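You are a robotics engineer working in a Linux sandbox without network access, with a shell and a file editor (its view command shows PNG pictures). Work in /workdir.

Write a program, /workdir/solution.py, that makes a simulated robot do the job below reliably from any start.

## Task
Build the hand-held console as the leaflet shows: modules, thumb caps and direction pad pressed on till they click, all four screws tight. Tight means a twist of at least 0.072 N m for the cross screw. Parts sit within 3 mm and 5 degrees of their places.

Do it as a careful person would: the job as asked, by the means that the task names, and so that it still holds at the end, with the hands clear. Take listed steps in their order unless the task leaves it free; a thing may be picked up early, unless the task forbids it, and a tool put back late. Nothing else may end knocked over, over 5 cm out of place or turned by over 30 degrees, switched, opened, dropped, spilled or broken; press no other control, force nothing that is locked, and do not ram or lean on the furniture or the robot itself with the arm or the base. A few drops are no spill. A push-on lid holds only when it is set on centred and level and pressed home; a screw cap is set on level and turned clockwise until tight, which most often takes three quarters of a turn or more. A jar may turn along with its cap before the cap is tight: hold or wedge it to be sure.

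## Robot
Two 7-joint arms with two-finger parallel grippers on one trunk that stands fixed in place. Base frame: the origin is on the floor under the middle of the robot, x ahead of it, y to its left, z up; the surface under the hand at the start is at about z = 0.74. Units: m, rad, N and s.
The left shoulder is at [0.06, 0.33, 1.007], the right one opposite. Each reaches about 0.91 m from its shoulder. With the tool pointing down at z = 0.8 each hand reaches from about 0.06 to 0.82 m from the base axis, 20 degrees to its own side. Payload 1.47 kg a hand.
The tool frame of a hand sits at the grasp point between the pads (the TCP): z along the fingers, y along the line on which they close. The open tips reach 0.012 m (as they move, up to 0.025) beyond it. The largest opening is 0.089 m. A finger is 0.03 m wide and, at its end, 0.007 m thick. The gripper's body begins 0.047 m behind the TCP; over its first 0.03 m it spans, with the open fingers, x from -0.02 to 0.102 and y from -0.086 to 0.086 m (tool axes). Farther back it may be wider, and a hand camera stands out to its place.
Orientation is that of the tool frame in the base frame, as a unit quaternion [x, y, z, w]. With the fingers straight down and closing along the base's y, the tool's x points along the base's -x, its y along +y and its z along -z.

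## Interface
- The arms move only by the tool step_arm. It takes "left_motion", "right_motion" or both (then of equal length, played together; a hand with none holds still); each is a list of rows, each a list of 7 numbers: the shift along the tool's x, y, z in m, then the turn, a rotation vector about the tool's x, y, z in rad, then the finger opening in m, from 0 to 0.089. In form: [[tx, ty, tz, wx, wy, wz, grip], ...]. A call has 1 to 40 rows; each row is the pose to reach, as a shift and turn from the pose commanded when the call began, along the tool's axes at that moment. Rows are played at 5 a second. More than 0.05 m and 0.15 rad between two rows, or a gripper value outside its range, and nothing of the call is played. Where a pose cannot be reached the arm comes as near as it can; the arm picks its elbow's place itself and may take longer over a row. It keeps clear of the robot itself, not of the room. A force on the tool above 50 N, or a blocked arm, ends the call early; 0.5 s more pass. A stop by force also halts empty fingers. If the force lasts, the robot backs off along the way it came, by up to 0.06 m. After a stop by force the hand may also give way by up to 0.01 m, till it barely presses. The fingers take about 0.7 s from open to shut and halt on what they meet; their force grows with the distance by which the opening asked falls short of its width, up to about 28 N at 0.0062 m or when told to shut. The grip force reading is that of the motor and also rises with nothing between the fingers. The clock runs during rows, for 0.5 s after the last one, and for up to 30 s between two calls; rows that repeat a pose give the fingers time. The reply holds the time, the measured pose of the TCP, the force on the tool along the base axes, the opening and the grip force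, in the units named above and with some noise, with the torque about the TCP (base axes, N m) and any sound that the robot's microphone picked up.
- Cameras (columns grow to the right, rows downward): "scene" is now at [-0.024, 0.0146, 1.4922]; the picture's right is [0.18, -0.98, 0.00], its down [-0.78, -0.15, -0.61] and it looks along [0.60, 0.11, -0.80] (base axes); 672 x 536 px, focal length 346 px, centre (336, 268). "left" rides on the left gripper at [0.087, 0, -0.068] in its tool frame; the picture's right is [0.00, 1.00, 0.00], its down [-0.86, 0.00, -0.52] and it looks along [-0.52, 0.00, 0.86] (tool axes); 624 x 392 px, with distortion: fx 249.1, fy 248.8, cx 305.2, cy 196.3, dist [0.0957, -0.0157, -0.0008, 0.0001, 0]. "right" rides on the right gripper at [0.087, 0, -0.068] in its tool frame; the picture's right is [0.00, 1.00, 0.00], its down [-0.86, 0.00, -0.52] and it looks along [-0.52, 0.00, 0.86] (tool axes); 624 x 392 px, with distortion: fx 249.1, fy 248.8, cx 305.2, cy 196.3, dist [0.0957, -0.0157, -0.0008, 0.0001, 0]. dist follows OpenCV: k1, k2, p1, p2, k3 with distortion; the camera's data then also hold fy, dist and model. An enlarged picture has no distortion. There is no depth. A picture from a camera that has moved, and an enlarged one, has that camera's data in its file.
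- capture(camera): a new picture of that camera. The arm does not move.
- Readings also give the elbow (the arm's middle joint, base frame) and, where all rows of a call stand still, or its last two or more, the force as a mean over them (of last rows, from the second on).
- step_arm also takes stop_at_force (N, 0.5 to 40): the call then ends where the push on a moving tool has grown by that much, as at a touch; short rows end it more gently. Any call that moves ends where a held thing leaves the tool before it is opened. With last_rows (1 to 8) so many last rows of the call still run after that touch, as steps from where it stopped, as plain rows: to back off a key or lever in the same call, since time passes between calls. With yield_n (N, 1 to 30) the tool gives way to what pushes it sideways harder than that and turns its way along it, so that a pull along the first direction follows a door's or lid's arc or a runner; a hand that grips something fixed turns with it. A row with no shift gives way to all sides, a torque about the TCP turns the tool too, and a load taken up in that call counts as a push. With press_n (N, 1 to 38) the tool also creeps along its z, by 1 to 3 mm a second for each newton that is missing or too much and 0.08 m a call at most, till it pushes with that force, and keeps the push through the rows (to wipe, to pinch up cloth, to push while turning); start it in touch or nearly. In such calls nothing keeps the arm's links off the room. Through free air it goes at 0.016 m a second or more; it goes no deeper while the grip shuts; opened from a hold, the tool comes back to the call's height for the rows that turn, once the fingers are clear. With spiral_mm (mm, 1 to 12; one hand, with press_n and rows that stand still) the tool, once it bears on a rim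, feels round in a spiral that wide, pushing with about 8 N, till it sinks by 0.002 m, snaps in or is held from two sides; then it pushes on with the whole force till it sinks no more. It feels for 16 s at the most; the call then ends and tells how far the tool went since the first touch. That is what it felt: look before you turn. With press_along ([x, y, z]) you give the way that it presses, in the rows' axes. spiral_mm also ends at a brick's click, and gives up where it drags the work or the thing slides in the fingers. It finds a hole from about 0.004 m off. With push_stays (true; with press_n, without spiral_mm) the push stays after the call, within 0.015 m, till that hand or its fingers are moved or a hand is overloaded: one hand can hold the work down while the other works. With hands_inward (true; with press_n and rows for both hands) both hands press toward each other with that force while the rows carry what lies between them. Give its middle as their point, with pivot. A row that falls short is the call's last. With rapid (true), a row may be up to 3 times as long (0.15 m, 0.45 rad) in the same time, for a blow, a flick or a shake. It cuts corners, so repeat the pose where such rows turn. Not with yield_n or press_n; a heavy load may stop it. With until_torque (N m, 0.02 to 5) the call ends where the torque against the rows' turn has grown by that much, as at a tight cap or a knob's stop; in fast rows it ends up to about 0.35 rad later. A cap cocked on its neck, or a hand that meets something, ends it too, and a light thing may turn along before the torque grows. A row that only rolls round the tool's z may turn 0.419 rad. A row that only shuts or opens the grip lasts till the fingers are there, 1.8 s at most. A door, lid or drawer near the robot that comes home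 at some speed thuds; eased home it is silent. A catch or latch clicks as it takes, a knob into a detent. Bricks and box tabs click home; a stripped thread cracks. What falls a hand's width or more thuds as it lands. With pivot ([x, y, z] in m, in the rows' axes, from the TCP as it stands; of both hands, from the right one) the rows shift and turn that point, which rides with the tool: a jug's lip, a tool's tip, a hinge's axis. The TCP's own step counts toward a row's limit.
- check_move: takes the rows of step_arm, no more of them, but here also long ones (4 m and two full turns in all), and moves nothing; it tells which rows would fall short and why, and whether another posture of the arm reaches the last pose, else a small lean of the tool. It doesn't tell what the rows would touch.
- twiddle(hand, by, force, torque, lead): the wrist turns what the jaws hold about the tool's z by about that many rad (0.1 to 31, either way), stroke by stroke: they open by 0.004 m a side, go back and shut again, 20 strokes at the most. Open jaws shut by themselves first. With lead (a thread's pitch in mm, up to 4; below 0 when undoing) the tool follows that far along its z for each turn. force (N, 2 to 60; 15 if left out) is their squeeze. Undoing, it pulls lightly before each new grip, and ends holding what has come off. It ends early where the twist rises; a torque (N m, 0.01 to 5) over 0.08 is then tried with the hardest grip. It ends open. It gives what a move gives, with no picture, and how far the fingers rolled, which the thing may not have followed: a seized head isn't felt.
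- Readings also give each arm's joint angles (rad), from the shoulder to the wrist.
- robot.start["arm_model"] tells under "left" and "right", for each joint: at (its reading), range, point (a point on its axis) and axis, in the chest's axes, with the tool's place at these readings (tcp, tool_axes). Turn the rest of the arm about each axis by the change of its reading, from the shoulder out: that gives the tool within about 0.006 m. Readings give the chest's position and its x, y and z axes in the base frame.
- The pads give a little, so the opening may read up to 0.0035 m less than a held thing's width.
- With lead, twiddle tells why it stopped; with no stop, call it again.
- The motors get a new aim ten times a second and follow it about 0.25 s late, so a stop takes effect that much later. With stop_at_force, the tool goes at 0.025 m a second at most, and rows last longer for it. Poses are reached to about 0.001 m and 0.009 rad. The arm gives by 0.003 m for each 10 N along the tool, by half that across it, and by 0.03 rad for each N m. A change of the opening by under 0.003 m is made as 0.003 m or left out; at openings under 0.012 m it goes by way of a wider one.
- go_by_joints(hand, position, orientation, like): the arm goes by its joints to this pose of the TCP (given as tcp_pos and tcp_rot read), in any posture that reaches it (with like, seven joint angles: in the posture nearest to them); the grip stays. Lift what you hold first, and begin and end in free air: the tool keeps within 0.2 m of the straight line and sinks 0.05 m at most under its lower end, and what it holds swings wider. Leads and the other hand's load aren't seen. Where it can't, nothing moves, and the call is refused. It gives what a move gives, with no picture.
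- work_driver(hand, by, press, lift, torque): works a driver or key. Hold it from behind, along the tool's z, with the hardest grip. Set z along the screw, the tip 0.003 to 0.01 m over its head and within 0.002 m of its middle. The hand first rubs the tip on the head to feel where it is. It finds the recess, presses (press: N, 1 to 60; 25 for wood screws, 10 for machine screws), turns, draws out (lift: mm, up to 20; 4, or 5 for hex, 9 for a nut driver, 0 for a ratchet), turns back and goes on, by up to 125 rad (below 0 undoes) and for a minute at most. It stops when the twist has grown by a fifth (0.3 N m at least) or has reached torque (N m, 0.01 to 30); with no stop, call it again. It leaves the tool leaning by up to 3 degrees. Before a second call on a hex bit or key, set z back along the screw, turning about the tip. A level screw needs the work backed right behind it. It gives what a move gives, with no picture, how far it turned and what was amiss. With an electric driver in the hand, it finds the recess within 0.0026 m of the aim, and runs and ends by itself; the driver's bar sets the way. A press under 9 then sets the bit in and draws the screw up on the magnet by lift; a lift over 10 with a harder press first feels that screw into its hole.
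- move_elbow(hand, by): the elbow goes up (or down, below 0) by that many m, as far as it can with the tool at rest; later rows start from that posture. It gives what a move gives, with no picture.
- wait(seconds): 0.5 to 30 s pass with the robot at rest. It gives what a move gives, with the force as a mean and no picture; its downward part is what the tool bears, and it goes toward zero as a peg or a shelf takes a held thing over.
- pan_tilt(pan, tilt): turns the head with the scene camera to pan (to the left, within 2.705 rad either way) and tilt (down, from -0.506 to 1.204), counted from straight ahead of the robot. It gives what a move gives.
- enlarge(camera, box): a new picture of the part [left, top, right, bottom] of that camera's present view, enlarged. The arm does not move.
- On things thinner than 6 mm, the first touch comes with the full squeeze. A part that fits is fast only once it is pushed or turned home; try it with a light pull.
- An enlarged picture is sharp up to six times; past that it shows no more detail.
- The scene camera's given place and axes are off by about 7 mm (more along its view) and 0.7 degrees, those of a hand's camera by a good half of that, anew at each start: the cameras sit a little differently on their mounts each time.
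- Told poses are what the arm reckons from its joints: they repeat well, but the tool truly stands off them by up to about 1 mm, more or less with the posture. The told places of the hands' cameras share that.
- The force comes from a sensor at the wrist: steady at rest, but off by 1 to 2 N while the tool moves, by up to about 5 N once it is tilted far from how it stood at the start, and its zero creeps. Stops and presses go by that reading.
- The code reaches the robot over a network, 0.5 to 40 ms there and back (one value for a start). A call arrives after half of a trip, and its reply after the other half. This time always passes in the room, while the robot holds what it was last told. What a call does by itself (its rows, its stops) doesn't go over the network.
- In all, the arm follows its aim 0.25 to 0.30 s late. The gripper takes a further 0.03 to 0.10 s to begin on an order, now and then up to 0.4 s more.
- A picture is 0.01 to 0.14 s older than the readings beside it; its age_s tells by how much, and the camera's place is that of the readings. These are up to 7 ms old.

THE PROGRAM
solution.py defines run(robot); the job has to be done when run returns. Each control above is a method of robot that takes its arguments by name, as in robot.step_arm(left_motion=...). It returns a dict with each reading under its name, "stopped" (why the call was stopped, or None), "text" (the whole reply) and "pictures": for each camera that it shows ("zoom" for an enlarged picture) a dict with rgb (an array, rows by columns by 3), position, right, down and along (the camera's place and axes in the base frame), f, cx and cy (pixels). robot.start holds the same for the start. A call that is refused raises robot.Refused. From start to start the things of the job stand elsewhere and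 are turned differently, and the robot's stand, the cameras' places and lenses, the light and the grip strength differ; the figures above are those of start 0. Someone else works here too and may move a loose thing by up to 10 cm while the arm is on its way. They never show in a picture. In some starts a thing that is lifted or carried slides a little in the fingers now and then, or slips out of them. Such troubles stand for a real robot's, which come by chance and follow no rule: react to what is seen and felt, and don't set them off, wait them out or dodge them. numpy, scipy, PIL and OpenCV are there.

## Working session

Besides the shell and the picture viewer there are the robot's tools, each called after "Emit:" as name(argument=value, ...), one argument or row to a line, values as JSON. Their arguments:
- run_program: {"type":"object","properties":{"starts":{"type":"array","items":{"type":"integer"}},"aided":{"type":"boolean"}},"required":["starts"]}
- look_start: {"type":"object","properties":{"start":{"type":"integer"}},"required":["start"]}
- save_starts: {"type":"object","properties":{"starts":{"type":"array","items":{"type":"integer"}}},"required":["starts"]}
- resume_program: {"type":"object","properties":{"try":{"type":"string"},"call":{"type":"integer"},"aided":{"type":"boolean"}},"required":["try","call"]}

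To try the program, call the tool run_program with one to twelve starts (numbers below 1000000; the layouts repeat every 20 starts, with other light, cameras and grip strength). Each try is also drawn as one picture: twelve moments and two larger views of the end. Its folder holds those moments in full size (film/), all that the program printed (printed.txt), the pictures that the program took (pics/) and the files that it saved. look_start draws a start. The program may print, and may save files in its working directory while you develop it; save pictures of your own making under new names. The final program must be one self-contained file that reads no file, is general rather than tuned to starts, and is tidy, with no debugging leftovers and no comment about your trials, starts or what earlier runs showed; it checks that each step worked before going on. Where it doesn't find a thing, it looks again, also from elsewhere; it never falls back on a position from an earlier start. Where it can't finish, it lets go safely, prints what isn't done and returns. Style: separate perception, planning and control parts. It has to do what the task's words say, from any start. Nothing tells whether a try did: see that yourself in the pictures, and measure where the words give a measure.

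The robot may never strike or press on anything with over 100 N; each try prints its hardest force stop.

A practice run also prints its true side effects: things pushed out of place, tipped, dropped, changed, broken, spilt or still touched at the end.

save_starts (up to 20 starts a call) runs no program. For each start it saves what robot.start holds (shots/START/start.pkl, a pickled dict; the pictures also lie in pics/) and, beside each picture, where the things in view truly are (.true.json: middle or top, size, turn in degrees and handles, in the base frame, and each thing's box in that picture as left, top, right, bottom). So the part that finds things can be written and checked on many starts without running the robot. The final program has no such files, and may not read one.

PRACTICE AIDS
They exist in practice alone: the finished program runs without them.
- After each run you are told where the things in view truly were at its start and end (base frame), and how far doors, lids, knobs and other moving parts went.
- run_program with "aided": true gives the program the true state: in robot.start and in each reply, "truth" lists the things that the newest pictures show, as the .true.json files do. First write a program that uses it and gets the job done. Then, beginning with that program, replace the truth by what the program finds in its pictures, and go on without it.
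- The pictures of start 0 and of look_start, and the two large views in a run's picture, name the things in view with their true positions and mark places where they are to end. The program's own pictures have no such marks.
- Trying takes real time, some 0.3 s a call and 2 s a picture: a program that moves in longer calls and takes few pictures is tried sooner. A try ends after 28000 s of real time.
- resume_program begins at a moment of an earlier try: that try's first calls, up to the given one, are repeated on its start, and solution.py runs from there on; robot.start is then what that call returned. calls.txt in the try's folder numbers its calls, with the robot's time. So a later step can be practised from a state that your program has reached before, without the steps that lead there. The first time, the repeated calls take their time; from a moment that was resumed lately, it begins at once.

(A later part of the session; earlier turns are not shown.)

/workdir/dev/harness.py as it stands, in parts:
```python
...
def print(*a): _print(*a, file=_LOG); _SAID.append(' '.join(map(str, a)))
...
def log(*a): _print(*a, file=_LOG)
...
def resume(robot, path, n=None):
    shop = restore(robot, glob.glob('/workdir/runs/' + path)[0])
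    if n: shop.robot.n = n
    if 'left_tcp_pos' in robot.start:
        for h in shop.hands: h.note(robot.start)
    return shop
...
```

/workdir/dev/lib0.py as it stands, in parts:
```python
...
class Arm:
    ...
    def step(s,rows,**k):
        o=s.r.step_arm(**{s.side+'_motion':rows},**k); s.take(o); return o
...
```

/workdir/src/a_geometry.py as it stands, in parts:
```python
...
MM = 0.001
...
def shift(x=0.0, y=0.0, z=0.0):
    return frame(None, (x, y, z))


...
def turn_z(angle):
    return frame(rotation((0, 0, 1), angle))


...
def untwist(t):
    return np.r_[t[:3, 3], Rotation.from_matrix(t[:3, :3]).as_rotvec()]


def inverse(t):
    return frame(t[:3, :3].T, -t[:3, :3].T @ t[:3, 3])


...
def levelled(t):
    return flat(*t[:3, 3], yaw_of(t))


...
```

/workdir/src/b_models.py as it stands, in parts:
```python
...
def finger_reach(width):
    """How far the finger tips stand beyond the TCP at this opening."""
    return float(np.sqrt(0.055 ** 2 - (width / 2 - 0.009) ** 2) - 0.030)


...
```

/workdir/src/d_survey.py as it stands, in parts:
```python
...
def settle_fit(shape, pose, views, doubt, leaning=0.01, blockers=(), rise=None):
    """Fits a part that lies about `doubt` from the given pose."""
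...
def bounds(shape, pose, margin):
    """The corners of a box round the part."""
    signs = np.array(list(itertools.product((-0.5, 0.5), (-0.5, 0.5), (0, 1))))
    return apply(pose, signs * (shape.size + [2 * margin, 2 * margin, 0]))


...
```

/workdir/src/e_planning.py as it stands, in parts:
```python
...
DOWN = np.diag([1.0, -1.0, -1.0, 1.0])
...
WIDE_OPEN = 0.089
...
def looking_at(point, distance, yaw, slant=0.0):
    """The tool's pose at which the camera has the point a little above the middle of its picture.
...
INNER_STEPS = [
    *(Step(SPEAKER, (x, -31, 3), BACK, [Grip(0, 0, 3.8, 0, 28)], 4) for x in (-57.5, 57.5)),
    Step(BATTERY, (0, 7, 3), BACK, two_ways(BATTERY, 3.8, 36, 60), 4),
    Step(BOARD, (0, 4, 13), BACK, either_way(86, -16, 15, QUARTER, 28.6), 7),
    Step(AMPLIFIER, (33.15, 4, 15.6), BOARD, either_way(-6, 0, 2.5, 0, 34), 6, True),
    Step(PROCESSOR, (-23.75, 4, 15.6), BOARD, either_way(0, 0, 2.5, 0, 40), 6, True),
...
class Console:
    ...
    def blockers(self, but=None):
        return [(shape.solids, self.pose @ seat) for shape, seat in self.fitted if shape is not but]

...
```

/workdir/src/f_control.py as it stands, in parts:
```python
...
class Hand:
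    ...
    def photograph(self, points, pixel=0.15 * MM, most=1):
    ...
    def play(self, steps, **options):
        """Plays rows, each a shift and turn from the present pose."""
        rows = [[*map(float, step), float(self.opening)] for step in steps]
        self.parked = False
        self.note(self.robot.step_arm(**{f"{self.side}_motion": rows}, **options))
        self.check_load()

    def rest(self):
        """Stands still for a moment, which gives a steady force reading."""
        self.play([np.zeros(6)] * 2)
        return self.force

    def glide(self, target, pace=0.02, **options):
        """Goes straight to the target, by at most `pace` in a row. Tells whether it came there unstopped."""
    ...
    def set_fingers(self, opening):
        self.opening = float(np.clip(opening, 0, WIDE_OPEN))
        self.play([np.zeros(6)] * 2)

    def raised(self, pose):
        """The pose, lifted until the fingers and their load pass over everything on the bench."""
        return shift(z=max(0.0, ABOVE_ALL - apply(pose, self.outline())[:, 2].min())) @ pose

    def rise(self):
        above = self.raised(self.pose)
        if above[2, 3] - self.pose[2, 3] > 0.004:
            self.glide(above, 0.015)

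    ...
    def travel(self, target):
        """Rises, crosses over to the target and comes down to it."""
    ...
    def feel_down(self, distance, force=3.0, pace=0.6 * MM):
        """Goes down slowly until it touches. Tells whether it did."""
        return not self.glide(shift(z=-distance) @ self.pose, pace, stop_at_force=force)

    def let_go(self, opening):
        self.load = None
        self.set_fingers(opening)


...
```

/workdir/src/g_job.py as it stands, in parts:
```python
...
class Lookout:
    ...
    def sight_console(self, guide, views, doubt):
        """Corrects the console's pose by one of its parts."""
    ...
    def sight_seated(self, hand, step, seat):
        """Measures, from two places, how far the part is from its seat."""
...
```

```bash
cd /workdir && grep CHECK runs/017_start0/log.txt | tr '\n' ' '; echo; awk '/> offer .* (amplifier|processor)/,/CHECKPOINT/' runs/017_start0/log.txt | cut -c1-330 | sed 's/the commanded pose.*STOP/STOP/' | grep -v go_b
```

```text
CHECKPOINT setup call 81 CHECKPOINT 0 call 119 CHECKPOINT 1 call 159 CHECKPOINT 2 call 198 CHECKPOINT 3 call 247 CHECKPOINT 4 call 293 CHECKPOINT 5 call 341 CHECKPOINT 6 call 391 CHECKPOINT 7 call 437 CHECKPOINT 8 call 487 CHECKPOINT 9 call 537 CHECKPOINT 10 call 582 
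> offer right amplifier module (33.1 4.0 15.6 yaw 0.0 tilt 0.0) [190s]
    fit amplifier module [270] (575.0 15.3 805.7 yaw -92.0 tilt 0.7) q0.86 s79  moved [0.28 0.37 0.05 9.96 4.39 7.13]
    track main board [271, 272] (576.7 110.1 752.8 yaw -92.2 tilt 0.1) q0.92 s239  moved [-2.4  -2.06 -0.41  0.29 -2.1   0.93]
  #273 t308 r0.7 step r 3x[61.98 -1.82 -0.04 11.26 -1.85  4.35 26.  ]  p [575.6  83.7 833.3] F [ 0.4 -0.1 -0.2] M [ 0.01  0.06 -0.01] w34.1 g27  
  #274 t310 r1.3 step r 4x[ 0.86  0.89 39.76  1.33 -3.06  1.54 26.  ] {'stop_at_force': 5} p [576.2  84.9 793.8] F [ 0.1 -0.2 -0.1] M [ 0.03  0.01 -0.01] w34.1 g28  
    fit amplifier module [275] (575.5 77.5 766.6 yaw -92.0 tilt 0.5) q0.87 s80  moved [ 0.    0.05  0.08  4.74 -6.    1.54]
    settle_fit main board [271, 272, 276, 277] (576.7 110.1 752.6 yaw -92.2 tilt 0.1) q0.92 s385  moved [ 0.07 -0.01 -0.15  0.91  0.7   0.32]
  #278 t311 r0.7 step r 2x[-0.59  0.18  3.24  6.66  3.32  3.79 26.  ]  p [576.3  84.4 790.6] F [-0.1 -0.2 -0.2] M [ 0.04 -0.02 -0.01] w34.1 g28  
> insert right amplifier module (575.8 83.3 781.5 yaw 87.4 tilt 178.8)  [196s]
  #279 t312 r0.6 step r 2x[ 0.  0.  0.  0.  0.  0. 26.]  p [576.4  84.4 790.5] F [ 0.  -0.1  0.1] M [ 0.02  0.   -0.01] w34.1 g27  
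  #280 t314 r1.6 step r 16x[-0.04  0.23  9.44  0.    0.    0.   26.  ] {'stop_at_force': 3.0} p [576.4  84.9 788.5] F [0.  0.  0.5] M [ 0.04 -0.03 -0.02] w34.1 g28 stopped in row 9 (right hand): the force on the tool changed by as much as was asked; STOP
  #281 t315 r0.8 step r 2x[ 0.  0.  0.  0.  0.  0. 26.]  p [576.4  84.8 788.6] F [-0.2 -0.2  0.3] M [ 0.04 -0.04 -0.01] w34.1 g28  
short by 6.05
  #282 t318 r1.9 step r 8x[ 0.  0.  0.  0.  0.  0. 26.] {'press_n': 10} p [577.3  85.6 787.9] F [-3.  -2.3 10.6] M [-0.06  0.15  0.03] w34.1 g27  
short by 5.35
  #283 t320 r1.9 step r 8x[ 0.  0.  0.  0.  0.  0. 26.] {'press_n': 20} p [578.9  86.4 786.3] F [-3.8 -3.2 18.9] M [-0.09  0.23  0.03] w34.1 g28  
short by 3.75
  #284 t322 r2.2 step r 8x[ 0.  0.  0.  0.  0.  0. 26.] {'press_n': 30} p [580.   87.6 784.5] F [-7.  -5.6 28.8] M [-0.22  0.42  0.09] w34.1 g27  
short by 1.95
  #285 t324 r1.3 step r 2x[ 0.  0.  0.  0.  0.  0. 41.]  p [579.8  87.1 784.7] F [ 0.2 -0.3  0. ] M [ 0.05  0.02 -0.02] w41.6 g0  
  #286 t325 r0.9 step r 5x[  0.15  -0.23 -12.     0.     0.     0.    41.  ]  p [577.9  86.6 778.9] F [1.3 1.5 5.1] M [-0.02 -0.15  0.03] w40.7 g1  
  #287 t327 r0.6 step r 4x[  0.67  -0.7  -52.46   0.     0.     0.    41.  ]  p [576.2  85.3 825.8] F [ 0.  -0.4 -0.2] M [ 0.07 -0.01 -0.01] w40.5 g0  
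  #288 t328 r0.3 step r 1x[  0.1   -0.37 -15.     0.     0.     0.    89.  ]  p [576.4  85.1 839.7] F [ 0.  -0.3 -0.4] M [ 0.03 -0.01 -0.01] w88.9 g0  
  #291 t329 r0.3 step r 3x[-69.64  -0.08  -0.84  -1.28   1.6   -2.    89.  ]  p [573.2  15.8 841.8] F [-0.1 -0.3 -0.4] M [ 0.05 -0.01  0.  ] w88.9 g0  
    settle_fit amplifier module [289, 290, 292, 293] (576.4 76.7 755.9 yaw -93.6 tilt 2.7) q0.28 s121  moved [  0.24   0.99   0.59  -7.34 -46.01 -24.1 ]
    settle_fit main board [289, 290, 292, 293] (578.2 109.2 750.7 yaw -92.5 tilt 0.1) q0.28 s90  moved [ 0.8   1.49 -1.94  0.44  0.52 -4.83]
seated amplifier module [ -0.56  -0.34   2.54  -7.66 -46.55 -19.26] 0.28 0.28
CHECKPOINT 4 call 293
> offer left processor module (-23.8 4.0 15.6 yaw 0.0 tilt 0.0) [226s]
    fit processor module [318] (583.1 192.6 806.2 yaw -92.3 tilt 0.5) q0.95 s90  moved [-0.18  0.14 -0.19  5.49  3.88 -0.54]
    track main board [319, 320] (581.3 110.4 753.0 yaw -92.2 tilt 0.2) q0.91 s211  moved [-1.28  3.12  2.31 -4.29  0.17  4.6 ]
  #321 t365 r0.7 step l 2x[ 58.59  -1.98   0.35 -12.25   1.12  -1.99  32.  ]  p [581.  135.2 832.5] F [0.2 0.5 0. ] M [-0.04  0.04  0.  ] w39.6 g28  
  #322 t367 r1.5 step l 4x[ 0.77 -1.21 39.35  0.58  5.15 -6.2  32.  ] {'stop_at_force': 5} p [581.7 133.4 793.4] F [ 0.  -0.1  0. ] M [0.03 0.03 0.  ] w39.6 g27  
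    fit processor module [323] (582.2 132.7 766.2 yaw -91.6 tilt 2.3) q0.79 s75  moved [  0.49  -0.13  -0.38  -6.96 -35.95   8.47]
    settle_fit main board [319, 320, 324, 325] (581.3 110.4 753.1 yaw -92.3 tilt 0.3) q0.85 s277  moved [ 0.   -0.08  0.09 -0.18  0.46 -1.51]
  #326 t368 r0.8 step l 2x[ -0.37  -0.02   2.49   4.52 -39.9   12.49  32.  ]  p [581.7 134.  791. ] F [0. 0. 0.] M [0.03 0.02 0.  ] w39.6 g27  
> insert left processor module (582.4 133.6 782.9 yaw -92.8 tilt 178.2)  [233s]
  #327 t369 r0.7 step l 2x[ 0.  0.  0.  0.  0.  0. 32.]  p [581.6 134.2 791.1] F [ 0.  -0.2  0. ] M [0.06 0.02 0.  ] w39.6 g27  
  #328 t371 r1.5 step l 17x[ 0.25 -0.08  9.69  0.    0.    0.   32.  ] {'stop_at_force': 3.0} p [581.9 134.  789.1] F [ 0.3 -0.2  0.4] M [0.01 0.04 0.01] w39.6 g27 stopped in row 7 (left hand): the force on the tool changed by as much as was asked; STOP:
  #329 t372 r0.9 step l 2x[ 0.  0.  0.  0.  0.  0. 32.]  p [582.  134.  789.2] F [ 0.  -0.4  0.2] M [0.07 0.04 0.01] w39.6 g28  
short by 6.29
  #330 t374 r2.1 step l 8x[ 0.  0.  0.  0.  0.  0. 32.] {'press_n': 10} p [582.5 133.8 787.3] F [-2.9  0.6  9.7] M [0.05 0.08 0.  ] w39.6 g28  
short by 4.39
  #331 t377 r2.0 step l 8x[ 0.  0.  0.  0.  0.  0. 32.] {'press_n': 20} p [583.2 133.  783.7] F [-5.6  1.7 19.2] M [-0.09  0.34 -0.02] w39.6 g27 heard: snap 
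short by 0.79
  #332 t379 r2.2 step l 8x[ 0.  0.  0.  0.  0.  0. 32.] {'press_n': 30} p [585.  132.5 783.2] F [-10.1   3.9  30.8] M [-0.09  0.61 -0.08] w39.6 g28  
short by 0.29
  #333 t381 r1.3 step l 2x[ 0.  0.  0.  0.  0.  0. 47.]  p [585.5 132.8 783.7] F [-0.2 -0.3  0.5] M [ 0.07 -0.02  0.01] w46.4 g0  
  #334 t382 r0.9 step l 4x[ -0.18   0.13 -12.     0.     0.     0.    47.  ]  p [582.8 133.8 778.3] F [ 1.5 -1.   2.8] M [ 0.   -0.05  0.01] w46.9 g1  
  #335 t384 r0.6 step l 4x[ -1.13   0.2  -51.11   0.     0.     0.    47.  ]  p [581.4 134.1 828.1] F [ 0.2 -0.2  0.1] M [0.04 0.06 0.01] w46.4 g0  
  #336 t385 r0.5 step l 1x[ -0.46   0.1  -14.99   0.     0.     0.    89.  ]  p [581.9 133.9 842.5] F [-0.2  0.3  0. ] M [-0.02 -0.02  0.01] w88.9 g0  
  #339 t386 r0.3 step l 3x[-70.28   0.62  -0.14   1.55   2.93   1.27  89.  ]  p [583.6 203.4 845. ] F [ 0.2 -0.4  0.6] M [0.05 0.06 0.  ] w88.9 g0  
    settle_fit processor module [337, 338, 340, 341] (582.0 134.7 755.6 yaw -92.4 tilt 2.8) q0.50 s258  moved [-0.62 -0.25 -0.11 -6.2  46.97 -1.75]
    settle_fit main board [337, 338, 340, 341] (581.6 110.3 752.0 yaw -92.6 tilt 0.3) q0.29 s97  moved [-0.    0.38 -1.07  0.14 -1.36 -5.96]
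seated processor module [-0.6  -0.78  1.   -6.48 48.31  4.2 ] 0.5 0.29
CHECKPOINT 5 call 341
```

View /workdir/runs/017_start0/film.png

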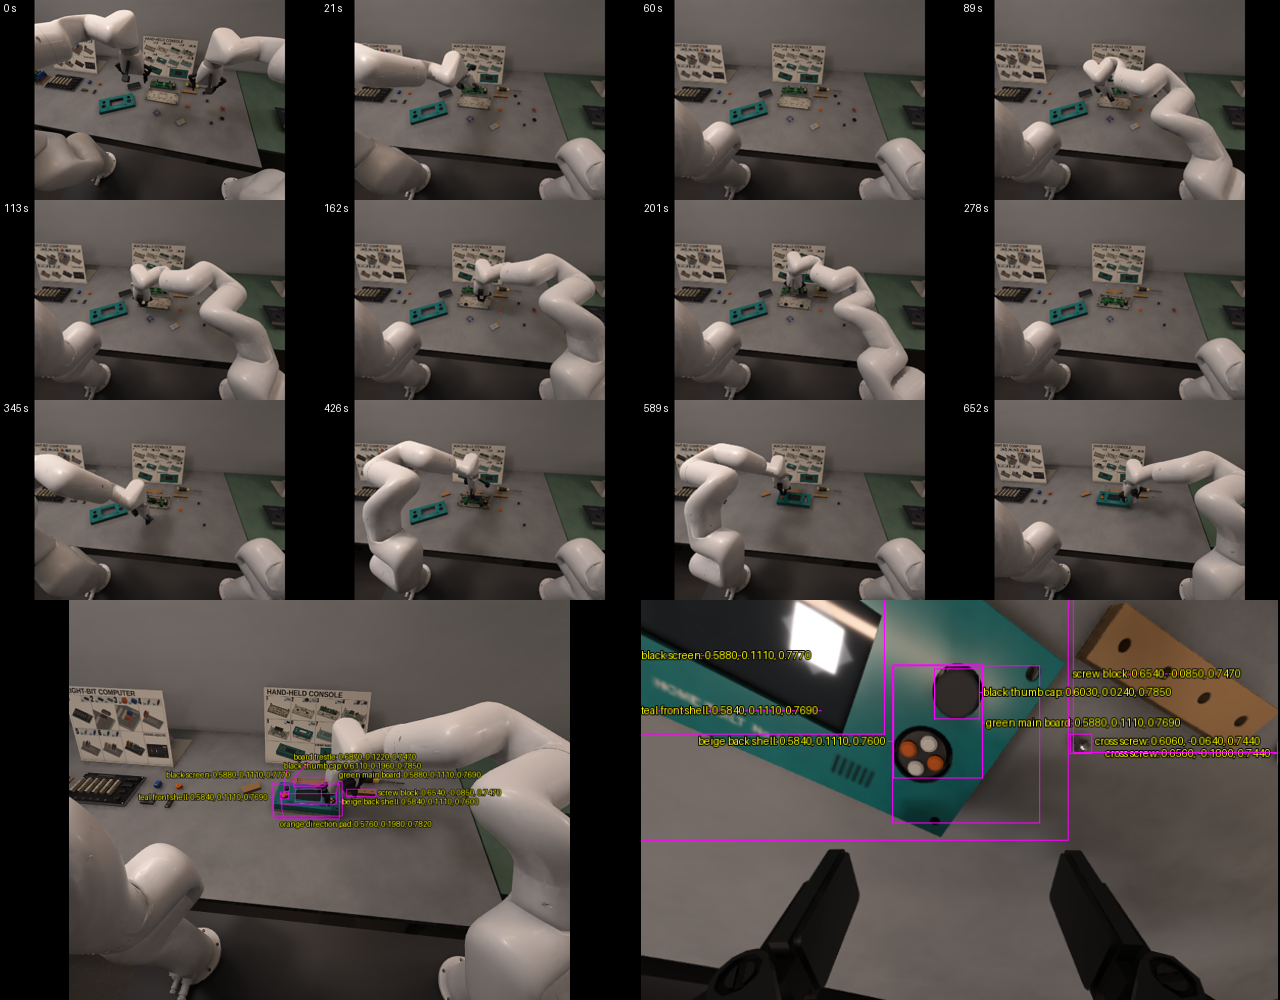

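```bash
cd /workdir && awk '/> offer .* (screen|front|direction|thumb)/,/CHECKPOINT/' runs/017_start0/log.txt | cut -c1-330 | sed 's/stopped in row.*STOP/STOP/; s/\[ 0.  0.  0.  0.  0.  0. /[0 /' | grep -v "go_b\|89.  \]\|-12.  " | awk '/> insert/,/CHECK/{print;next} /fit|track/{print}' | cut -c1-190
```

```text
    fit screen [367, 368] (583.4 170.6 807.4 yaw 87.5 tilt 0.7) q0.99 s110  moved [-0.06  0.11  0.13 11.34  1.21  4.2 ]
    track main board [369, 370] (584.5 109.6 752.7 yaw -92.6 tilt 0.2) q0.76 s78  moved [ 0.65  2.88  0.67 -1.94 -3.57  0.54]
    fit screen [373, 374] (584.3 110.8 783.3 yaw 87.5 tilt 0.4) q0.98 s108  moved [ 0.02 -0.01  0.07  0.53 -1.28 -0.62]
    settle_fit main board [369, 370, 375, 376, 377] (584.5 109.5 753.0 yaw -93.0 tilt 0.3) q0.92 s96  moved [ 0.08  0.02  0.31 -0.63 -1.48 -6.21]
> insert left screen (584.5 109.5 794.9 yaw -92.9 tilt 179.2)  [268s]
  #380 t417 r0.3 step l 2x[0 50.]  p [583.5 109.4 801.8] F [ 0.2 -0.3 -0.1] M [0.07 0.06 0.01] w58.1 g28  
  #381 t420 r1.4 step l 14x[-0.11  0.04  8.34  0.    0.    0.   50.  ] {'stop_at_force': 3.0} p [583.6 109.4 797.1] F [-0.1  0.   0.5] M [0.02 0.02 0.  ] w58.1 g28 STOP
  #382 t421 r0.7 step l 2x[0 50.]  p [583.6 109.4 797.1] F [-0.2 -0.1  0.2] M [0.02 0.03 0.  ] w58.1 g27  
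short by 2.15
  #383 t422 r0.5 step l 2x[0 65.]  p [583.6 109.4 797. ] F [-0.1  0.   0.1] M [0.01 0.01 0.  ] w65.1 g0  
  #385 t425 r0.3 step l 2x[  0.2   -0.07 -17.03   0.     0.     0.    65.  ]  p [583.3 109.8 826.1] F [ 0.2 -0.3 -0.4] M [0.06 0.06 0.  ] w65.1 g0  
    settle_fit screen [387, 388, 390, 391] (584.4 110.0 773.8 yaw 87.7 tilt 2.9) q0.88 s276  moved [ 0.41  0.17  0.83 -3.09 45.85 11.81]
    settle_fit main board [387, 388, 390, 391] (584.0 109.9 753.2 yaw -92.6 tilt 0.2) q0.79 s175  moved [-0.43 -0.5   0.19 -1.26  3.76  6.16]
seated screen [ 0.06 -0.31  0.63 -4.19 49.62  5.63] 0.88 0.79
CHECKPOINT 6 call 391
    fit front shell [413, 414] (480.6 114.1 810.7 yaw -92.5 tilt 0.3) q0.93 s201  moved [-0.35  0.05 -0.17  4.26  1.02  1.49]
    track back shell [415, 416, 417] (580.4 109.7 740.2 yaw -92.4 tilt 0.2) q0.97 s69  moved [ 0.41  0.43  0.02 -0.86  2.93  3.97]
    fit front shell [420, 421] (579.5 109.7 784.2 yaw -92.2 tilt 0.6) q0.97 s207  moved [ 0.02 -0.05 -0.02 -5.9  -2.08 -1.82]
    settle_fit back shell [415, 416, 417, 422, 423] (580.4 109.7 740.2 yaw -92.4 tilt 0.2) q0.97 s69  moved [ 0.03  0.    0.   -0.13  0.28  0.27]
> insert left front shell (541.5 111.4 800.4 yaw -92.4 tilt 180.0)  [295s]
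  #426 t458 r0.5 step l 2x[0 24.]  p [540.8 111.7 828.5] F [-0.3  0.2 -1.4] M [-0.01  0.03  0.  ] w31.9 g27  
  #427 t467 r5.8 step l 40x[-0.08  0.1  23.95  0.    0.    0.   24.  ] {'stop_at_force': 3.0} p [540.4 111.6 805.1] F [-0.6 -0.5 -0.5] M [ 0.06 -0.06 -0.01] w31.9 g27  
  #428 t468 r1.1 step l 2x[0 24.]  p [540.4 111.6 805.1] F [-0.3 -0.4 -0.7] M [ 0.03 -0.01 -0.01] w31.9 g27  
short by 4.55
  #429 t469 r0.8 step l 2x[0 39.]  p [540.4 111.6 805. ] F [-0.5 -0.3  0.3] M [ 0.05 -0.04  0.01] w39.2 g0  
  #431 t471 r0.3 step l 1x[  0.06  -0.07 -13.14   0.     0.     0.    39.  ]  p [540.5 110.8 830.2] F [-0.2  0.   0. ] M [0.02 0.   0.  ] w39.2 g0  
    settle_fit front shell [433, 434, 436, 437] (580.4 109.4 756.1 yaw -92.3 tilt 0.7) q0.91 s870  moved [  0.23  -0.02   1.84   1.75 -15.9    2.01]
    settle_fit back shell [433, 434, 436, 437] (580.4 109.7 740.2 yaw -92.4 tilt 0.2) q0.00 s0  moved [ 0.  0.  0. -0. -0. -0.]
seated front shell [  0.23  -0.02   1.84   1.75 -15.9    2.01] 0.91 0.0
CHECKPOINT 7 call 437
    fit direction pad [462] (511.4 198.2 812.6 yaw -2.7 tilt 0.8) q0.93 s40  moved [ 0.31 -0.03  0.08  8.6  -4.61 -3.83]
    track front shell [463, 464] (580.1 108.9 755.2 yaw -92.4 tilt 0.8) q0.87 s176  moved [  0.77  -0.25   1.02 -10.37  -9.43   0.1 ]
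    fit direction pad [467] (571.5 195.0 787.8 yaw -1.5 tilt 1.9) q0.97 s39  moved [  0.03  -0.03   0.03 -12.4   -0.29  15.16]
    settle_fit front shell [463, 464, 468, 469] (580.5 108.9 756.0 yaw -92.3 tilt 0.7) q0.85 s346  moved [-0.07  0.37  0.79  7.42 -2.66  1.98]
> insert left direction pad (572.3 196.0 809.5 yaw -2.9 tilt 179.3)  [328s]
  #473 t516 r0.4 step l 2x[0 19.]  p [571.5 196.7 818.9] F [-0.2 -0.3 -0.3] M [ 0.05 -0.01  0.  ] w26.8 g27  
  #474 t521 r2.9 step l 18x[ 0.07 -0.14 10.79  0.    0.    0.   19.  ] {'stop_at_force': 3.0} p [572.  196.8 810.2] F [-0.2  0.   1.1] M [ 0.01 -0.02  0.  ] w26.8 g28 stopped in row 18 (left
  #475 t522 r1.0 step l 2x[0 19.]  p [572.1 196.8 810.3] F [-0.2  0.1  0.7] M [-0.01  0.    0.01] w26.8 g27  
short by 0.69
  #476 t524 r2.0 step l 8x[0 19.] {'press_n': 10} p [573.  196.4 810. ] F [-3.   1.6 10.3] M [0.02 0.1  0.  ] w26.8 g28  
short by 0.39
  #477 t526 r2.5 step l 8x[0 19.] {'press_n': 20} p [573.8 196.4 808.4] F [-6.6  2.4 20.1] M [ 0.19  0.15 -0.02] w26.8 g28 heard: snap 
short by -1.21
  #478 t528 r2.4 step l 8x[0 19.] {'press_n': 30} p [575.2 195.9 808.1] F [-7.5  2.9 29. ] M [ 0.17  0.32 -0.08] w26.8 g27  
short by -1.51
  #479 t530 r1.4 step l 2x[0 34.]  p [575.4 195.9 808.4] F [0.4 0.  0.1] M [0.   0.08 0.  ] w34.1 g0  
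  #481 t533 r0.6 step l 2x[  0.08   0.33 -22.98   0.     0.     0.    34.  ]  p [571.2 196.4 825.4] F [-0.2 -0.1 -0.5] M [ 0.03 -0.02  0.  ] w34.1 g0  
    settle_fit direction pad [483, 484, 486, 487] (572.4 195.0 776.4 yaw -2.8 tilt 0.8) q0.37 s72  moved [ 0.41 -0.52  0.4   5.86 10.81 -9.83]
    settle_fit front shell [483, 484, 486, 487] (582.3 108.5 755.8 yaw -92.5 tilt 0.8) q0.83 s359  moved [ 0.33  1.86 -0.18  2.48 -2.15 -4.76]
seated direction pad [-1.8  -0.31  0.8   7.97 13.32 -5.07] 0.37 0.83
CHECKPOINT 8 call 487
    fit thumb cap [513] (548.8 195.4 815.6 yaw -2.7 tilt 0.5) q0.90 s28  moved [-0.14 -0.1  -0.23  3.28 -0.76  0.  ]
    track front shell [514, 515] (581.9 108.5 755.7 yaw -92.6 tilt 0.8) q0.87 s201  moved [  0.02  -0.43  -0.18  -6.41 -12.04  -2.04]
    fit thumb cap [518] (607.9 193.2 790.2 yaw -2.3 tilt 1.2) q0.75 s23  moved [-0.02 -0.01  0.01 -2.7   1.61  0.  ]
    settle_fit front shell [514, 515, 519, 520] (582.2 108.4 755.7 yaw -92.6 tilt 0.0) q0.91 s377  moved [0.07 0.24 0.07 5.64 0.03 0.97]
> insert left thumb cap (608.9 194.1 811.6 yaw -2.6 tilt 180.0)  [363s]
  #523 t579 r0.4 step l 2x[0 11.]  p [608.6 195.  823.4] F [ 0.  -0.4 -0.1] M [0.08 0.01 0.  ] w18.7 g20  
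  #524 t584 r2.4 step l 23x[ 0.08 -0.2  13.32  0.    0.    0.   11.  ] {'stop_at_force': 3.0} p [608.9 194.6 814.5] F [ 0.1 -0.8  0.7] M [0.15 0.03 0.  ] w18.7 g20 STOP
  #525 t584 r0.8 step l 2x[0 11.]  p [609.  194.6 814.5] F [-0.2 -1.   0.4] M [ 0.17 -0.02  0.  ] w18.7 g20  
short by 2.92
  #526 t587 r1.8 step l 8x[0 11.] {'press_n': 10} p [609.8 194.5 813. ] F [-2.7 -0.2  9.6] M [ 0.11  0.13 -0.01] w18.7 g20 heard: snap 
short by 1.42
  #527 t589 r2.0 step l 8x[0 11.] {'press_n': 20} p [611.9 194.1 808.7] F [-5.3  0.7 20.7] M [0.22 0.23 0.04] w18.7 g20  
short by -2.88
  #528 t591 r2.8 step l 8x[0 11.] {'press_n': 30} p [612.7 193.7 808.5] F [-8.3  1.5 30. ] M [ 0.35  0.38 -0.02] w18.7 g20  
short by -3.08
  #529 t593 r2.0 step l 2x[0 26.]  p [612.8 193.7 808.8] F [-0.3 -0.6 -0.2] M [ 0.1  -0.03  0.  ] w25.5 g0  
  #531 t596 r0.9 step l 2x[  0.19   0.29 -22.79   0.     0.     0.    26.  ]  p [609.1 194.5 823.6] F [ 0.2 -0.5 -0.2] M [ 0.08  0.03 -0.01] w25.5 g0  
    settle_fit thumb cap [533, 534, 536, 537] (610.6 192.9 776.4 yaw -2.6 tilt 0.0) q0.71 s85  moved [ 1.63 -0.61  0.71  7.12 -0.96 -0.01]
    settle_fit front shell [533, 534, 536, 537] (583.5 108.4 755.7 yaw -92.8 tilt 0.0) q0.83 s340  moved [-0.06  1.38 -0.05  2.09  1.81 -2.88]
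seated thumb cap [ 0.05 -0.62  0.54  5.31  1.15  2.87] 0.71 0.83
CHECKPOINT 9 call 537
    fit thumb cap [557] (548.8 -6.1 817.5 yaw 27.1 tilt 0.3) q0.74 s22  moved [-0.06 -0.19 -0.06  4.48 -5.8  -0.04]
    track front shell [558, 559] (580.4 110.8 755.4 yaw -92.1 tilt 0.3) q0.79 s188  moved [-2.24 -3.25 -0.3   5.03 -1.59 10.93]
    fit thumb cap [562] (600.8 22.8 791.6 yaw 28.0 tilt 0.1) q0.82 s25  moved [ 0.04  0.09  0.07 -2.35  1.72 -0.  ]
    settle_fit front shell [558, 559, 563, 564] (580.9 110.8 755.0 yaw -92.5 tilt 0.0) q0.82 s345  moved [-0.06  0.48 -0.37 -1.33 -3.18 -5.72]
> insert right thumb cap (600.0 23.9 812.3 yaw 27.4 tilt 180.0)  [397s]
  #568 t630 r0.4 step r 2x[0 11.]  p [600.6  25.4 826. ] F [ 0.1 -0.3 -0.2] M [ 0.03  0.02 -0.01] w18.7 g20  
  #569 t635 r3.3 step r 24x[ 0.04  0.   14.34  0.    0.    0.   11.  ] {'stop_at_force': 3.0} p [600.6  24.9 814.2] F [ 0.2 -0.4  1. ] M [ 0.01  0.04 -0.01] w18.7 g19 stopped in row 24 (righ
  #570 t636 r0.8 step r 2x[0 11.]  p [600.6  24.9 814.2] F [ 0.2 -0.6  0.5] M [0.04 0.05 0.  ] w18.7 g19  
short by 1.04
  #571 t638 r2.0 step r 8x[0 11.] {'press_n': 10} p [602.1  25.  813. ] F [-2.7 -2.6  9.6] M [-0.08  0.1   0.01] w18.7 g19 heard: snap 
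short by -0.16
  #572 t641 r2.7 step r 8x[0 11.] {'press_n': 20} p [603.9  26.5 808.6] F [-4.5 -4.3 19.8] M [-0.06  0.21  0.02] w18.7 g28  
short by -4.56
  #573 t643 r2.5 step r 8x[0 11.] {'press_n': 30} p [605.2  27.1 808.6] F [-7.7 -6.  30.1] M [-0.08  0.37  0.09] w18.7 g28  
short by -4.56
  #574 t645 r2.0 step r 2x[0 26.]  p [605.6  27.1 809.1] F [ 0.5 -0.3  0.6] M [-0.02  0.05 -0.01] w26.4 g0  
  #576 t648 r0.9 step r 2x[  0.28  -0.02 -24.19   0.     0.     0.    26.  ]  p [601.3  25.7 822.7] F [ 0.2 -0.1 -0.4] M [0.01 0.05 0.  ] w26.0 g0  
    settle_fit thumb cap [578, 579, 581, 582] (601.3 24.5 775.7 yaw 27.7 tilt 0.0) q0.77 s92  moved [ 1.46  0.34 -0.89  5.5   1.09 -0.01]
    settle_fit front shell [578, 579, 581, 582] (582.2 111.8 754.4 yaw -92.5 tilt 0.0) q0.83 s371  moved [-1.02  1.28 -0.62 -4.35  4.69 -1.19]
seated thumb cap [ 0.38  1.19  0.04 -0.74 -0.32  1.18] 0.77 0.83
CHECKPOINT 10 call 582
```

```bash
cd /workdir && cat > dev/m5.py <<'E'
def main(robot):
    shop = resume(robot, '017*/ck_3.pkl', 281)
    h = shop.hands[1]; h.opening = 0.026
    for force in (6, 12, 18, 24, 30):
        h.play([np.zeros(6)] * 6, press_n=force, yield_n=1)
        log(untwist(h.reading)[3:] * 1e3)
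        if 'snap' in h.text: break
    for k in range(3): h.play([np.zeros(6)] * 8, press_n=1, yield_n=1)
    h.rest(); h.let_go(0.041); h.glide(shift(z=0.012) @ h.pose, 3 * MM); h.rise()
    shop.lookout.sight_seated(h, INNER_STEPS[4], INNER_STEPS[4].seat)
E
./mk m5
```

```text
(no output)
```

Emit:
resume_program(
  try="017_start0",
  call=281,
)

```text
start 0: the program ran to its end; ended at 339 s after 18 calls; force stops 0; side effects: none; picture: runs/018_start0/film.png
truly, at the start (base frame, m): beige back shell middle [0.573, 0.107, 0.76], turned -92.0 degrees; silver flat battery middle [0.385, -0.046, 0.745], turned 127.0 degrees; green main board middle [0.687, 0.122, 0.77], turned -90.0 degrees; black screen middle [0.632, 0.345, 0.757], turned -59.0 degrees; teal front shell middle [0.445, 0.411, 0.754], turned -63.0 degrees; round speaker middle [0.665, -0.201, 0.744], turned 134.0 degrees; round speaker middle [0.461, -0.31, 0.744], turned 36.0 degrees; blue processor module middle [0.424, 0.12, 0.747], turned -41.0 degrees; red amplifier module middle [0.542, -0.322, 0.747], turned -96.0 degrees; black thumb cap middle [0.591, -0.218, 0.748], turned -160.0 degrees; black thumb cap middle [0.413, -0.238, 0.748], turned -40.0 degrees; orange direction pad middle [0.518, -0.083, 0.747], turned 12.0 degrees; cross screw middle [0.656, -0.18, 0.744], turned 110.0 degrees; cross screw middle [0.765, -0.036, 0.744], turned -73.0 degrees; cross screw middle [0.606, -0.064, 0.744], turned 72.0 degrees; screw block middle [0.654, -0.085, 0.747], turned -90.0 degrees
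truly, at the end (base frame, m): beige back shell middle [0.57, 0.106, 0.76], turned -93.0 degrees; silver flat battery middle [0.577, 0.106, 0.748], turned -93.0 degrees; green main board middle [0.573, 0.106, 0.769], turned -93.0 degrees; black screen middle [0.632, 0.345, 0.757], turned -59.0 degrees; teal front shell middle [0.445, 0.411, 0.754], turned -63.0 degrees; round speaker middle [0.541, 0.165, 0.747], turned -168.0 degrees; round speaker middle [0.536, 0.049, 0.747], turned 33.0 degrees; blue processor module middle [0.424, 0.12, 0.747], turned -41.0 degrees; red amplifier module middle [0.572, 0.073, 0.765], turned -93.0 degrees; black thumb cap middle [0.591, -0.218, 0.748], turned -160.0 degrees; black thumb cap middle [0.413, -0.238, 0.748], turned -40.0 degrees; orange direction pad middle [0.518, -0.083, 0.747], turned 12.0 degrees; cross screw middle [0.656, -0.18, 0.744], turned 110.0 degrees; cross screw middle [0.765, -0.036, 0.744], turned -73.0 degrees; cross screw middle [0.606, -0.064, 0.744], turned 72.0 degrees; screw block middle [0.654, -0.085, 0.747], turned -90.0 degrees
seated amplifier module [  0.11   1.2   -0.59  -6.24 -10.91  27.2 ] 0.33 0.29
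```

```bash
cd /workdir && cut -c1-260 $(ls -d runs/*/ | tail -1)log.txt | sed 's/\[ 0.  0.  0.  0.  0.  0. /[0 /'
```

```text
  #282 t318 r2.0 step r 6x[0 26.] {'press_n': 6, 'yield_n': 1} p [576.6  85.2 787.8] F [-1.1 -0.6  6.2] M [-0.01  0.04  0.  ] w34.1 g27  
[-2259.68 -2153.57    18.73]
  #283 t320 r1.5 step r 6x[0 26.] {'press_n': 12, 'yield_n': 1} p [576.6  85.  787.8] F [-0.2  0.1 11.5] M [-0.06  0.12  0.03] w34.1 g28  
[-2259.71 -2153.59    12.48]
  #284 t321 r1.7 step r 6x[0 26.] {'press_n': 18, 'yield_n': 1} p [576.5  85.  787.5] F [ 0.4 -0.5 16.6] M [0.02 0.16 0.03] w34.1 g27  
[-2258.22 -2155.15     3.12]
  #285 t323 r1.9 step r 6x[0 26.] {'press_n': 24, 'yield_n': 1} p [576.7  84.8 784.8] F [ 1.3  0.1 22.5] M [-0.09  0.19  0.02] w34.1 g27  
[-2259.67 -2156.53     3.13]
  #286 t325 r1.9 step r 6x[0 26.] {'press_n': 30, 'yield_n': 1} p [577.1  85.3 783.8] F [ 0.1 -0.6 29.2] M [-0.09  0.34  0.04] w34.1 g27  
[-2256.65 -2156.77    15.61]
  #287 t327 r2.3 step r 8x[0 26.] {'press_n': 1, 'yield_n': 1} p [571.8  81.2 784.4] F [ 0.2 -0.2  2.2] M [ 0.02  0.15 -0.01] w34.1 g27  
  #288 t329 r2.1 step r 8x[0 26.] {'press_n': 1, 'yield_n': 1} p [571.8  81.2 784.4] F [0.6 0.  1.7] M [-0.01  0.16 -0.01] w34.1 g27  
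  #289 t331 r1.6 step r 8x[0 26.] {'press_n': 1, 'yield_n': 1} p [571.8  81.2 784.6] F [ 0.2 -0.5  2.1] M [0.04 0.1  0.  ] w34.1 g28  
  #290 t332 r0.7 step r 2x[0 26.]  p [571.8  81.2 784.6] F [ 0.4 -0.3  2.1] M [0.03 0.11 0.  ] w34.1 g27  
  #291 t334 r0.6 step r 2x[0 41.]  p [571.7  81.1 783.3] F [ 0.3 -0.2 -0.2] M [ 0.03  0.05 -0.01] w40.5 g0  
  #292 t335 r0.5 step r 5x[  0.08  -0.09 -12.     0.     0.     0.    41.  ]  p [571.8  81.2 795.6] F [ 0.  -0.2 -0.3] M [ 0.02  0.   -0.01] w40.5 g0  
  #293 t336 r0.4 step r 3x[  0.34  -0.27 -35.51   0.     0.     0.    41.  ]  p [571.8  80.4 832. ] F [ 0.1 -0.2 -0.4] M [ 0.02  0.01 -0.01] w40.5 g0  
  #294 t338 r0.5 step r 1x[  0.12  -0.09 -15.     0.     0.     0.    89.  ]  p [571.9  80.7 846.3] F [ 0.3 -0.3 -0.2] M [ 0.04  0.04 -0.01] w88.9 g0  
  #297 t339 r0.4 step r 3x[-69.61   0.01  -0.83   1.45  -1.43   0.93  89.  ]  p [567.7  11.3 846.4] F [ 0.1 -0.1  0. ] M [ 0.02  0.02 -0.01] w88.9 g0  
    settle_fit amplifier module [295, 296, 298, 299] (578.0 72.8 754.9 yaw -90.7 tilt 0.6) q0.33 s141  moved [ 1.67  0.68 -0.94 -5.8  -8.61 26.89]
    settle_fit main board [295, 296, 298, 299] (578.1 106.1 752.9 yaw -92.3 tilt 0.1) q0.29 s103  moved [ 1.56 -0.51 -0.27  0.41  2.31 -0.32]
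seated amplifier module [  0.11   1.2   -0.59  -6.24 -10.91  27.2 ] 0.33 0.29
```

```bash
cd /workdir && cat > dev/m5.py <<'E'
def measure(shop, h, step):
    L = shop.lookout; seat = shop.console.pose @ step.seat
    h.opening = WIDE_OPEN
    views = []
    for slant, yaw in ((0, 0), (0.55, 0), (0.55, 1.5)):
        h.travel(h.raised(looking_at(seat[:3, 3], 0.15, yaw, slant)))
        v = h.photograph(bounds(step.shape, seat, 0.03), most=2); views += v
        if slant == 0: L.sight_console(step.guide, v, 0.012); seat = shop.console.pose @ step.seat
    L.sight_console(step.guide, views, 0.001); seat = shop.console.pose @ step.seat
    r = settle_fit(step.shape, seat, views, 2 * MM, 0.04, shop.console.blockers())
    print('measured', untwist(inverse(seat) @ r.pose) * 1e3, r.quality)
    return r.pose
def main(robot):
    shop = resume(robot, '017*/ck_3.pkl', 299)
    h = shop.hands[1]; step = INNER_STEPS[4]
    pose = measure(shop, h, step)
    h.opening = 0
    tool = levelled(pose) @ shift(0, 0.003, 0.0144 + finger_reach(0)) @ turn_z(np.pi) @ DOWN
    h.travel(shift(z=0.02) @ tool); h.set_fingers(0); h.travel(shift(z=0.003) @ tool); h.feel_down(0.006); h.rest()
    print('touch', (h.pose[2, 3] - tool[2, 3]) * 1e3)
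    for force in (10, 20, 30, 37):
        h.play([np.zeros(6)] * 6, press_n=force, yield_n=1)
        if 'snap' in h.text: break
    for force in (25, 15, 8, 3, 1): h.play([np.zeros(6)] * 5, press_n=force, yield_n=1)
    h.rest(); h.glide(shift(z=0.012) @ h.pose, 3 * MM); h.rise()
    measure(shop, h, step)
E
./mk m5
```

```text
(no output)
```

Emit:
resume_program(
  try="018_start0",
  call=299,
)

```text
start 0: the program ran to its end; ended at 379 s after 36 calls; force stops 0; side effects: none; picture: runs/019_start0/film.png
truly, at the start (base frame, m): beige back shell middle [0.573, 0.107, 0.76], turned -92.0 degrees; silver flat battery middle [0.385, -0.046, 0.745], turned 127.0 degrees; green main board middle [0.687, 0.122, 0.77], turned -90.0 degrees; black screen middle [0.632, 0.345, 0.757], turned -59.0 degrees; teal front shell middle [0.445, 0.411, 0.754], turned -63.0 degrees; round speaker middle [0.665, -0.201, 0.744], turned 134.0 degrees; round speaker middle [0.461, -0.31, 0.744], turned 36.0 degrees; blue processor module middle [0.424, 0.12, 0.747], turned -41.0 degrees; red amplifier module middle [0.542, -0.322, 0.747], turned -96.0 degrees; black thumb cap middle [0.591, -0.218, 0.748], turned -160.0 degrees; black thumb cap middle [0.413, -0.238, 0.748], turned -40.0 degrees; orange direction pad middle [0.518, -0.083, 0.747], turned 12.0 degrees; cross screw middle [0.656, -0.18, 0.744], turned 110.0 degrees; cross screw middle [0.765, -0.036, 0.744], turned -73.0 degrees; cross screw middle [0.606, -0.064, 0.744], turned 72.0 degrees; screw block middle [0.654, -0.085, 0.747], turned -90.0 degrees
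truly, at the end (base frame, m): beige back shell middle [0.568, 0.105, 0.76], turned -93.0 degrees; green main board middle [0.572, 0.105, 0.769], turned -93.0 degrees; black screen middle [0.632, 0.345, 0.757], turned -59.0 degrees; teal front shell middle [0.445, 0.411, 0.754], turned -63.0 degrees; round speaker middle [0.54, 0.164, 0.747], turned -168.0 degrees; round speaker middle [0.535, 0.049, 0.747], turned 33.0 degrees; blue processor module middle [0.424, 0.12, 0.747], turned -41.0 degrees; red amplifier module middle [0.57, 0.072, 0.763], turned -93.0 degrees; black thumb cap middle [0.591, -0.218, 0.748], turned -160.0 degrees; black thumb cap middle [0.413, -0.238, 0.748], turned -40.0 degrees; orange direction pad middle [0.518, -0.083, 0.747], turned 12.0 degrees; cross screw middle [0.656, -0.18, 0.744], turned 110.0 degrees; cross screw middle [0.765, -0.036, 0.744], turned -73.0 degrees; cross screw middle [0.606, -0.064, 0.744], turned 72.0 degrees; board trestle middle [0.687, 0.122, 0.747], turned -90.0 degrees; screw block middle [0.654, -0.085, 0.747], turned -90.0 degrees
measured [ -0.32   1.28   1.11  52.51 -14.65 -16.08] 0.46158203715128254
touch 2.049284854409694
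measured [ -0.31   0.36   0.43   6.41 -17.21  -1.25] 0.6567944250871081
```

```bash
cd /workdir && cut -c1-260 $(ls -d runs/*/ | tail -1)log.txt | sed 's/\[ 0.  0.  0.  0.  0.  0. /[0 /' | grep -v go_b
```

```text
    track main board [301, 302] (571.6 106.6 752.3 yaw -92.6 tilt 0.1) q0.63 s117  moved [ 1.34 -7.06 -0.87 -2.38  0.54 -5.93]
    settle_fit main board [301, 302, 304, 305, 307, 308] (571.6 106.1 751.7 yaw -92.5 tilt 0.2) q0.58 s511  moved [ 0.53  0.07 -0.62 -1.02 -0.9   1.96]
    settle_fit amplifier module [301, 302, 304, 305, 307, 308] (571.5 73.2 755.4 yaw -93.4 tilt 2.9) q0.46 s260  moved [ -0.32   1.28   1.11  52.51 -14.65 -16.08]
measured [ -0.32   1.28   1.11  52.51 -14.65 -16.08] 0.46158203715128254
  #309 t348 r0.7 step r 2x[ 21.78   3.82   9.81  -2.34 175.33  -6.88   0.  ]  p [574.8  74.5 819.3] F [ 0.3 -0.3 -0.5] M [ 0.04  0.05 -0.01] w0.0 g19  
  #310 t349 r0.4 step r 1x[-0.75  0.17  4.15 -0.35  1.02 -9.36  0.  ] {'stop_at_force': 5} p [575.3  74.1 814.6] F [ 0.3 -0.3 -0.4] M [ 0.04  0.04 -0.01] w0.0 g19  
  #311 t350 r0.7 step r 2x[0. 0. 0. 0. 0. 0. 0.]  p [575.3  74.3 814.7] F [ 0.1 -0.3 -0.3] M [ 0.04  0.01 -0.01] w0.0 g19  
  #312 t351 r0.4 step r 2x[ -0.04   0.02 -16.68   0.     0.     0.     0.  ]  p [575.   73.5 831.6] F [-0.1 -0.1 -0.8] M [ 0.01  0.   -0.01] w0.0 g19  
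  #313 t352 r0.3 step r 1x[ 0.23 -0.1   0.26  1.1   2.4   1.94  0.  ]  p [574.9  73.5 831.8] F [-0.1 -0.2 -0.4] M [ 0.03 -0.02 -0.01] w0.0 g19  
  #314 t354 r0.7 step r 4x[ 0.32 -0.04 33.65  1.1   2.4   1.94  0.  ] {'stop_at_force': 5} p [575.2  74.  797.5] F [ 0.5 -0.2 -0.4] M [ 0.03  0.07 -0.01] w0.0 g19  
  #315 t356 r0.9 step r 11x[ 0.01 -0.01  6.    0.    0.    0.    0.  ] {'stop_at_force': 3.0} p [575.3  73.9 797.1] F [ 0.3 -0.1  0.2] M [ 0.01  0.   -0.01] w0.0 g20 stopped in row 5 (right hand): the force on the tool changed by as much as was asked; the comm
  #316 t356 r0.9 step r 2x[0. 0. 0. 0. 0. 0. 0.]  p [575.2  73.9 797.2] F [ 0.4 -0.3 -0.1] M [ 0.02  0.04 -0.01] w0.0 g19  
touch 2.049284854409694
  #317 t358 r1.8 step r 6x[0. 0. 0. 0. 0. 0. 0.] {'press_n': 10, 'yield_n': 1} p [576.   74.5 796.9] F [0.9 0.2 9.1] M [0.02 0.04 0.01] w0.0 g19  
  #318 t360 r1.7 step r 6x[0. 0. 0. 0. 0. 0. 0.] {'press_n': 20, 'yield_n': 1} p [575.1  74.9 794.5] F [-1.3 -1.6 18.1] M [0.01 0.17 0.03] w0.0 g22 heard: snap 
  #319 t362 r1.7 step r 5x[0. 0. 0. 0. 0. 0. 0.] {'press_n': 25, 'yield_n': 1} p [575.2  74.9 794.4] F [ 0.1 -0.9 23.6] M [0.01 0.1  0.01] w0.0 g22  
  #320 t363 r1.9 step r 5x[0. 0. 0. 0. 0. 0. 0.] {'press_n': 15, 'yield_n': 1} p [575.2  74.8 794.5] F [ 1.2  0.3 15.1] M [0.07 0.07 0.02] w0.0 g23  
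  #321 t365 r1.8 step r 5x[0. 0. 0. 0. 0. 0. 0.] {'press_n': 8, 'yield_n': 1} p [574.7  74.4 794.6] F [0.9 0.6 8.2] M [0.05 0.06 0.01] w0.0 g22  
  #322 t366 r1.7 step r 5x[0. 0. 0. 0. 0. 0. 0.] {'press_n': 3, 'yield_n': 1} p [573.8  73.7 794.7] F [1.5 1.  2.4] M [ 0.05  0.   -0.01] w0.0 g22  
  #323 t368 r2.0 step r 5x[0. 0. 0. 0. 0. 0. 0.] {'press_n': 1, 'yield_n': 1} p [573.5  73.3 794.7] F [1.8 0.3 1.8] M [ 0.03  0.   -0.03] w0.0 g22  
  #324 t369 r1.1 step r 2x[0. 0. 0. 0. 0. 0. 0.]  p [573.3  73.3 794.7] F [ 1.9 -0.1  2.1] M [ 0.04 -0.01 -0.03] w0.0 g22  
  #325 t370 r1.1 step r 5x[ -0.08  -0.17 -12.     0.     0.     0.     0.  ]  p [573.   73.  805.5] F [ 0.3 -0.2 -0.3] M [ 0.02  0.05 -0.01] w0.0 g19  
  #326 t371 r0.5 step r 2x[ -0.19  -0.45 -26.04   0.     0.     0.     0.  ]  p [572.9  72.8 831.2] F [ 0.  -0.5 -0.4] M [ 0.05  0.01 -0.01] w0.0 g20  
    track main board [328, 329] (570.0 105.7 751.9 yaw -92.5 tilt 0.5) q0.68 s120  moved [ 0.48 -1.64  0.25 -8.17 -1.13  0.88]
    settle_fit main board [328, 329, 331, 332, 334, 335] (570.0 105.1 751.5 yaw -92.5 tilt 0.3) q0.57 s498  moved [ 0.57  0.07 -0.48  4.01 -1.65 -1.45]
    settle_fit amplifier module [328, 329, 331, 332, 334, 335] (568.9 72.3 754.6 yaw -92.6 tilt 1.2) q0.66 s377  moved [ -0.31   0.36   0.43   6.41 -17.21  -1.25]
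measured [ -0.31   0.36   0.43   6.41 -17.21  -1.25] 0.6567944250871081
```

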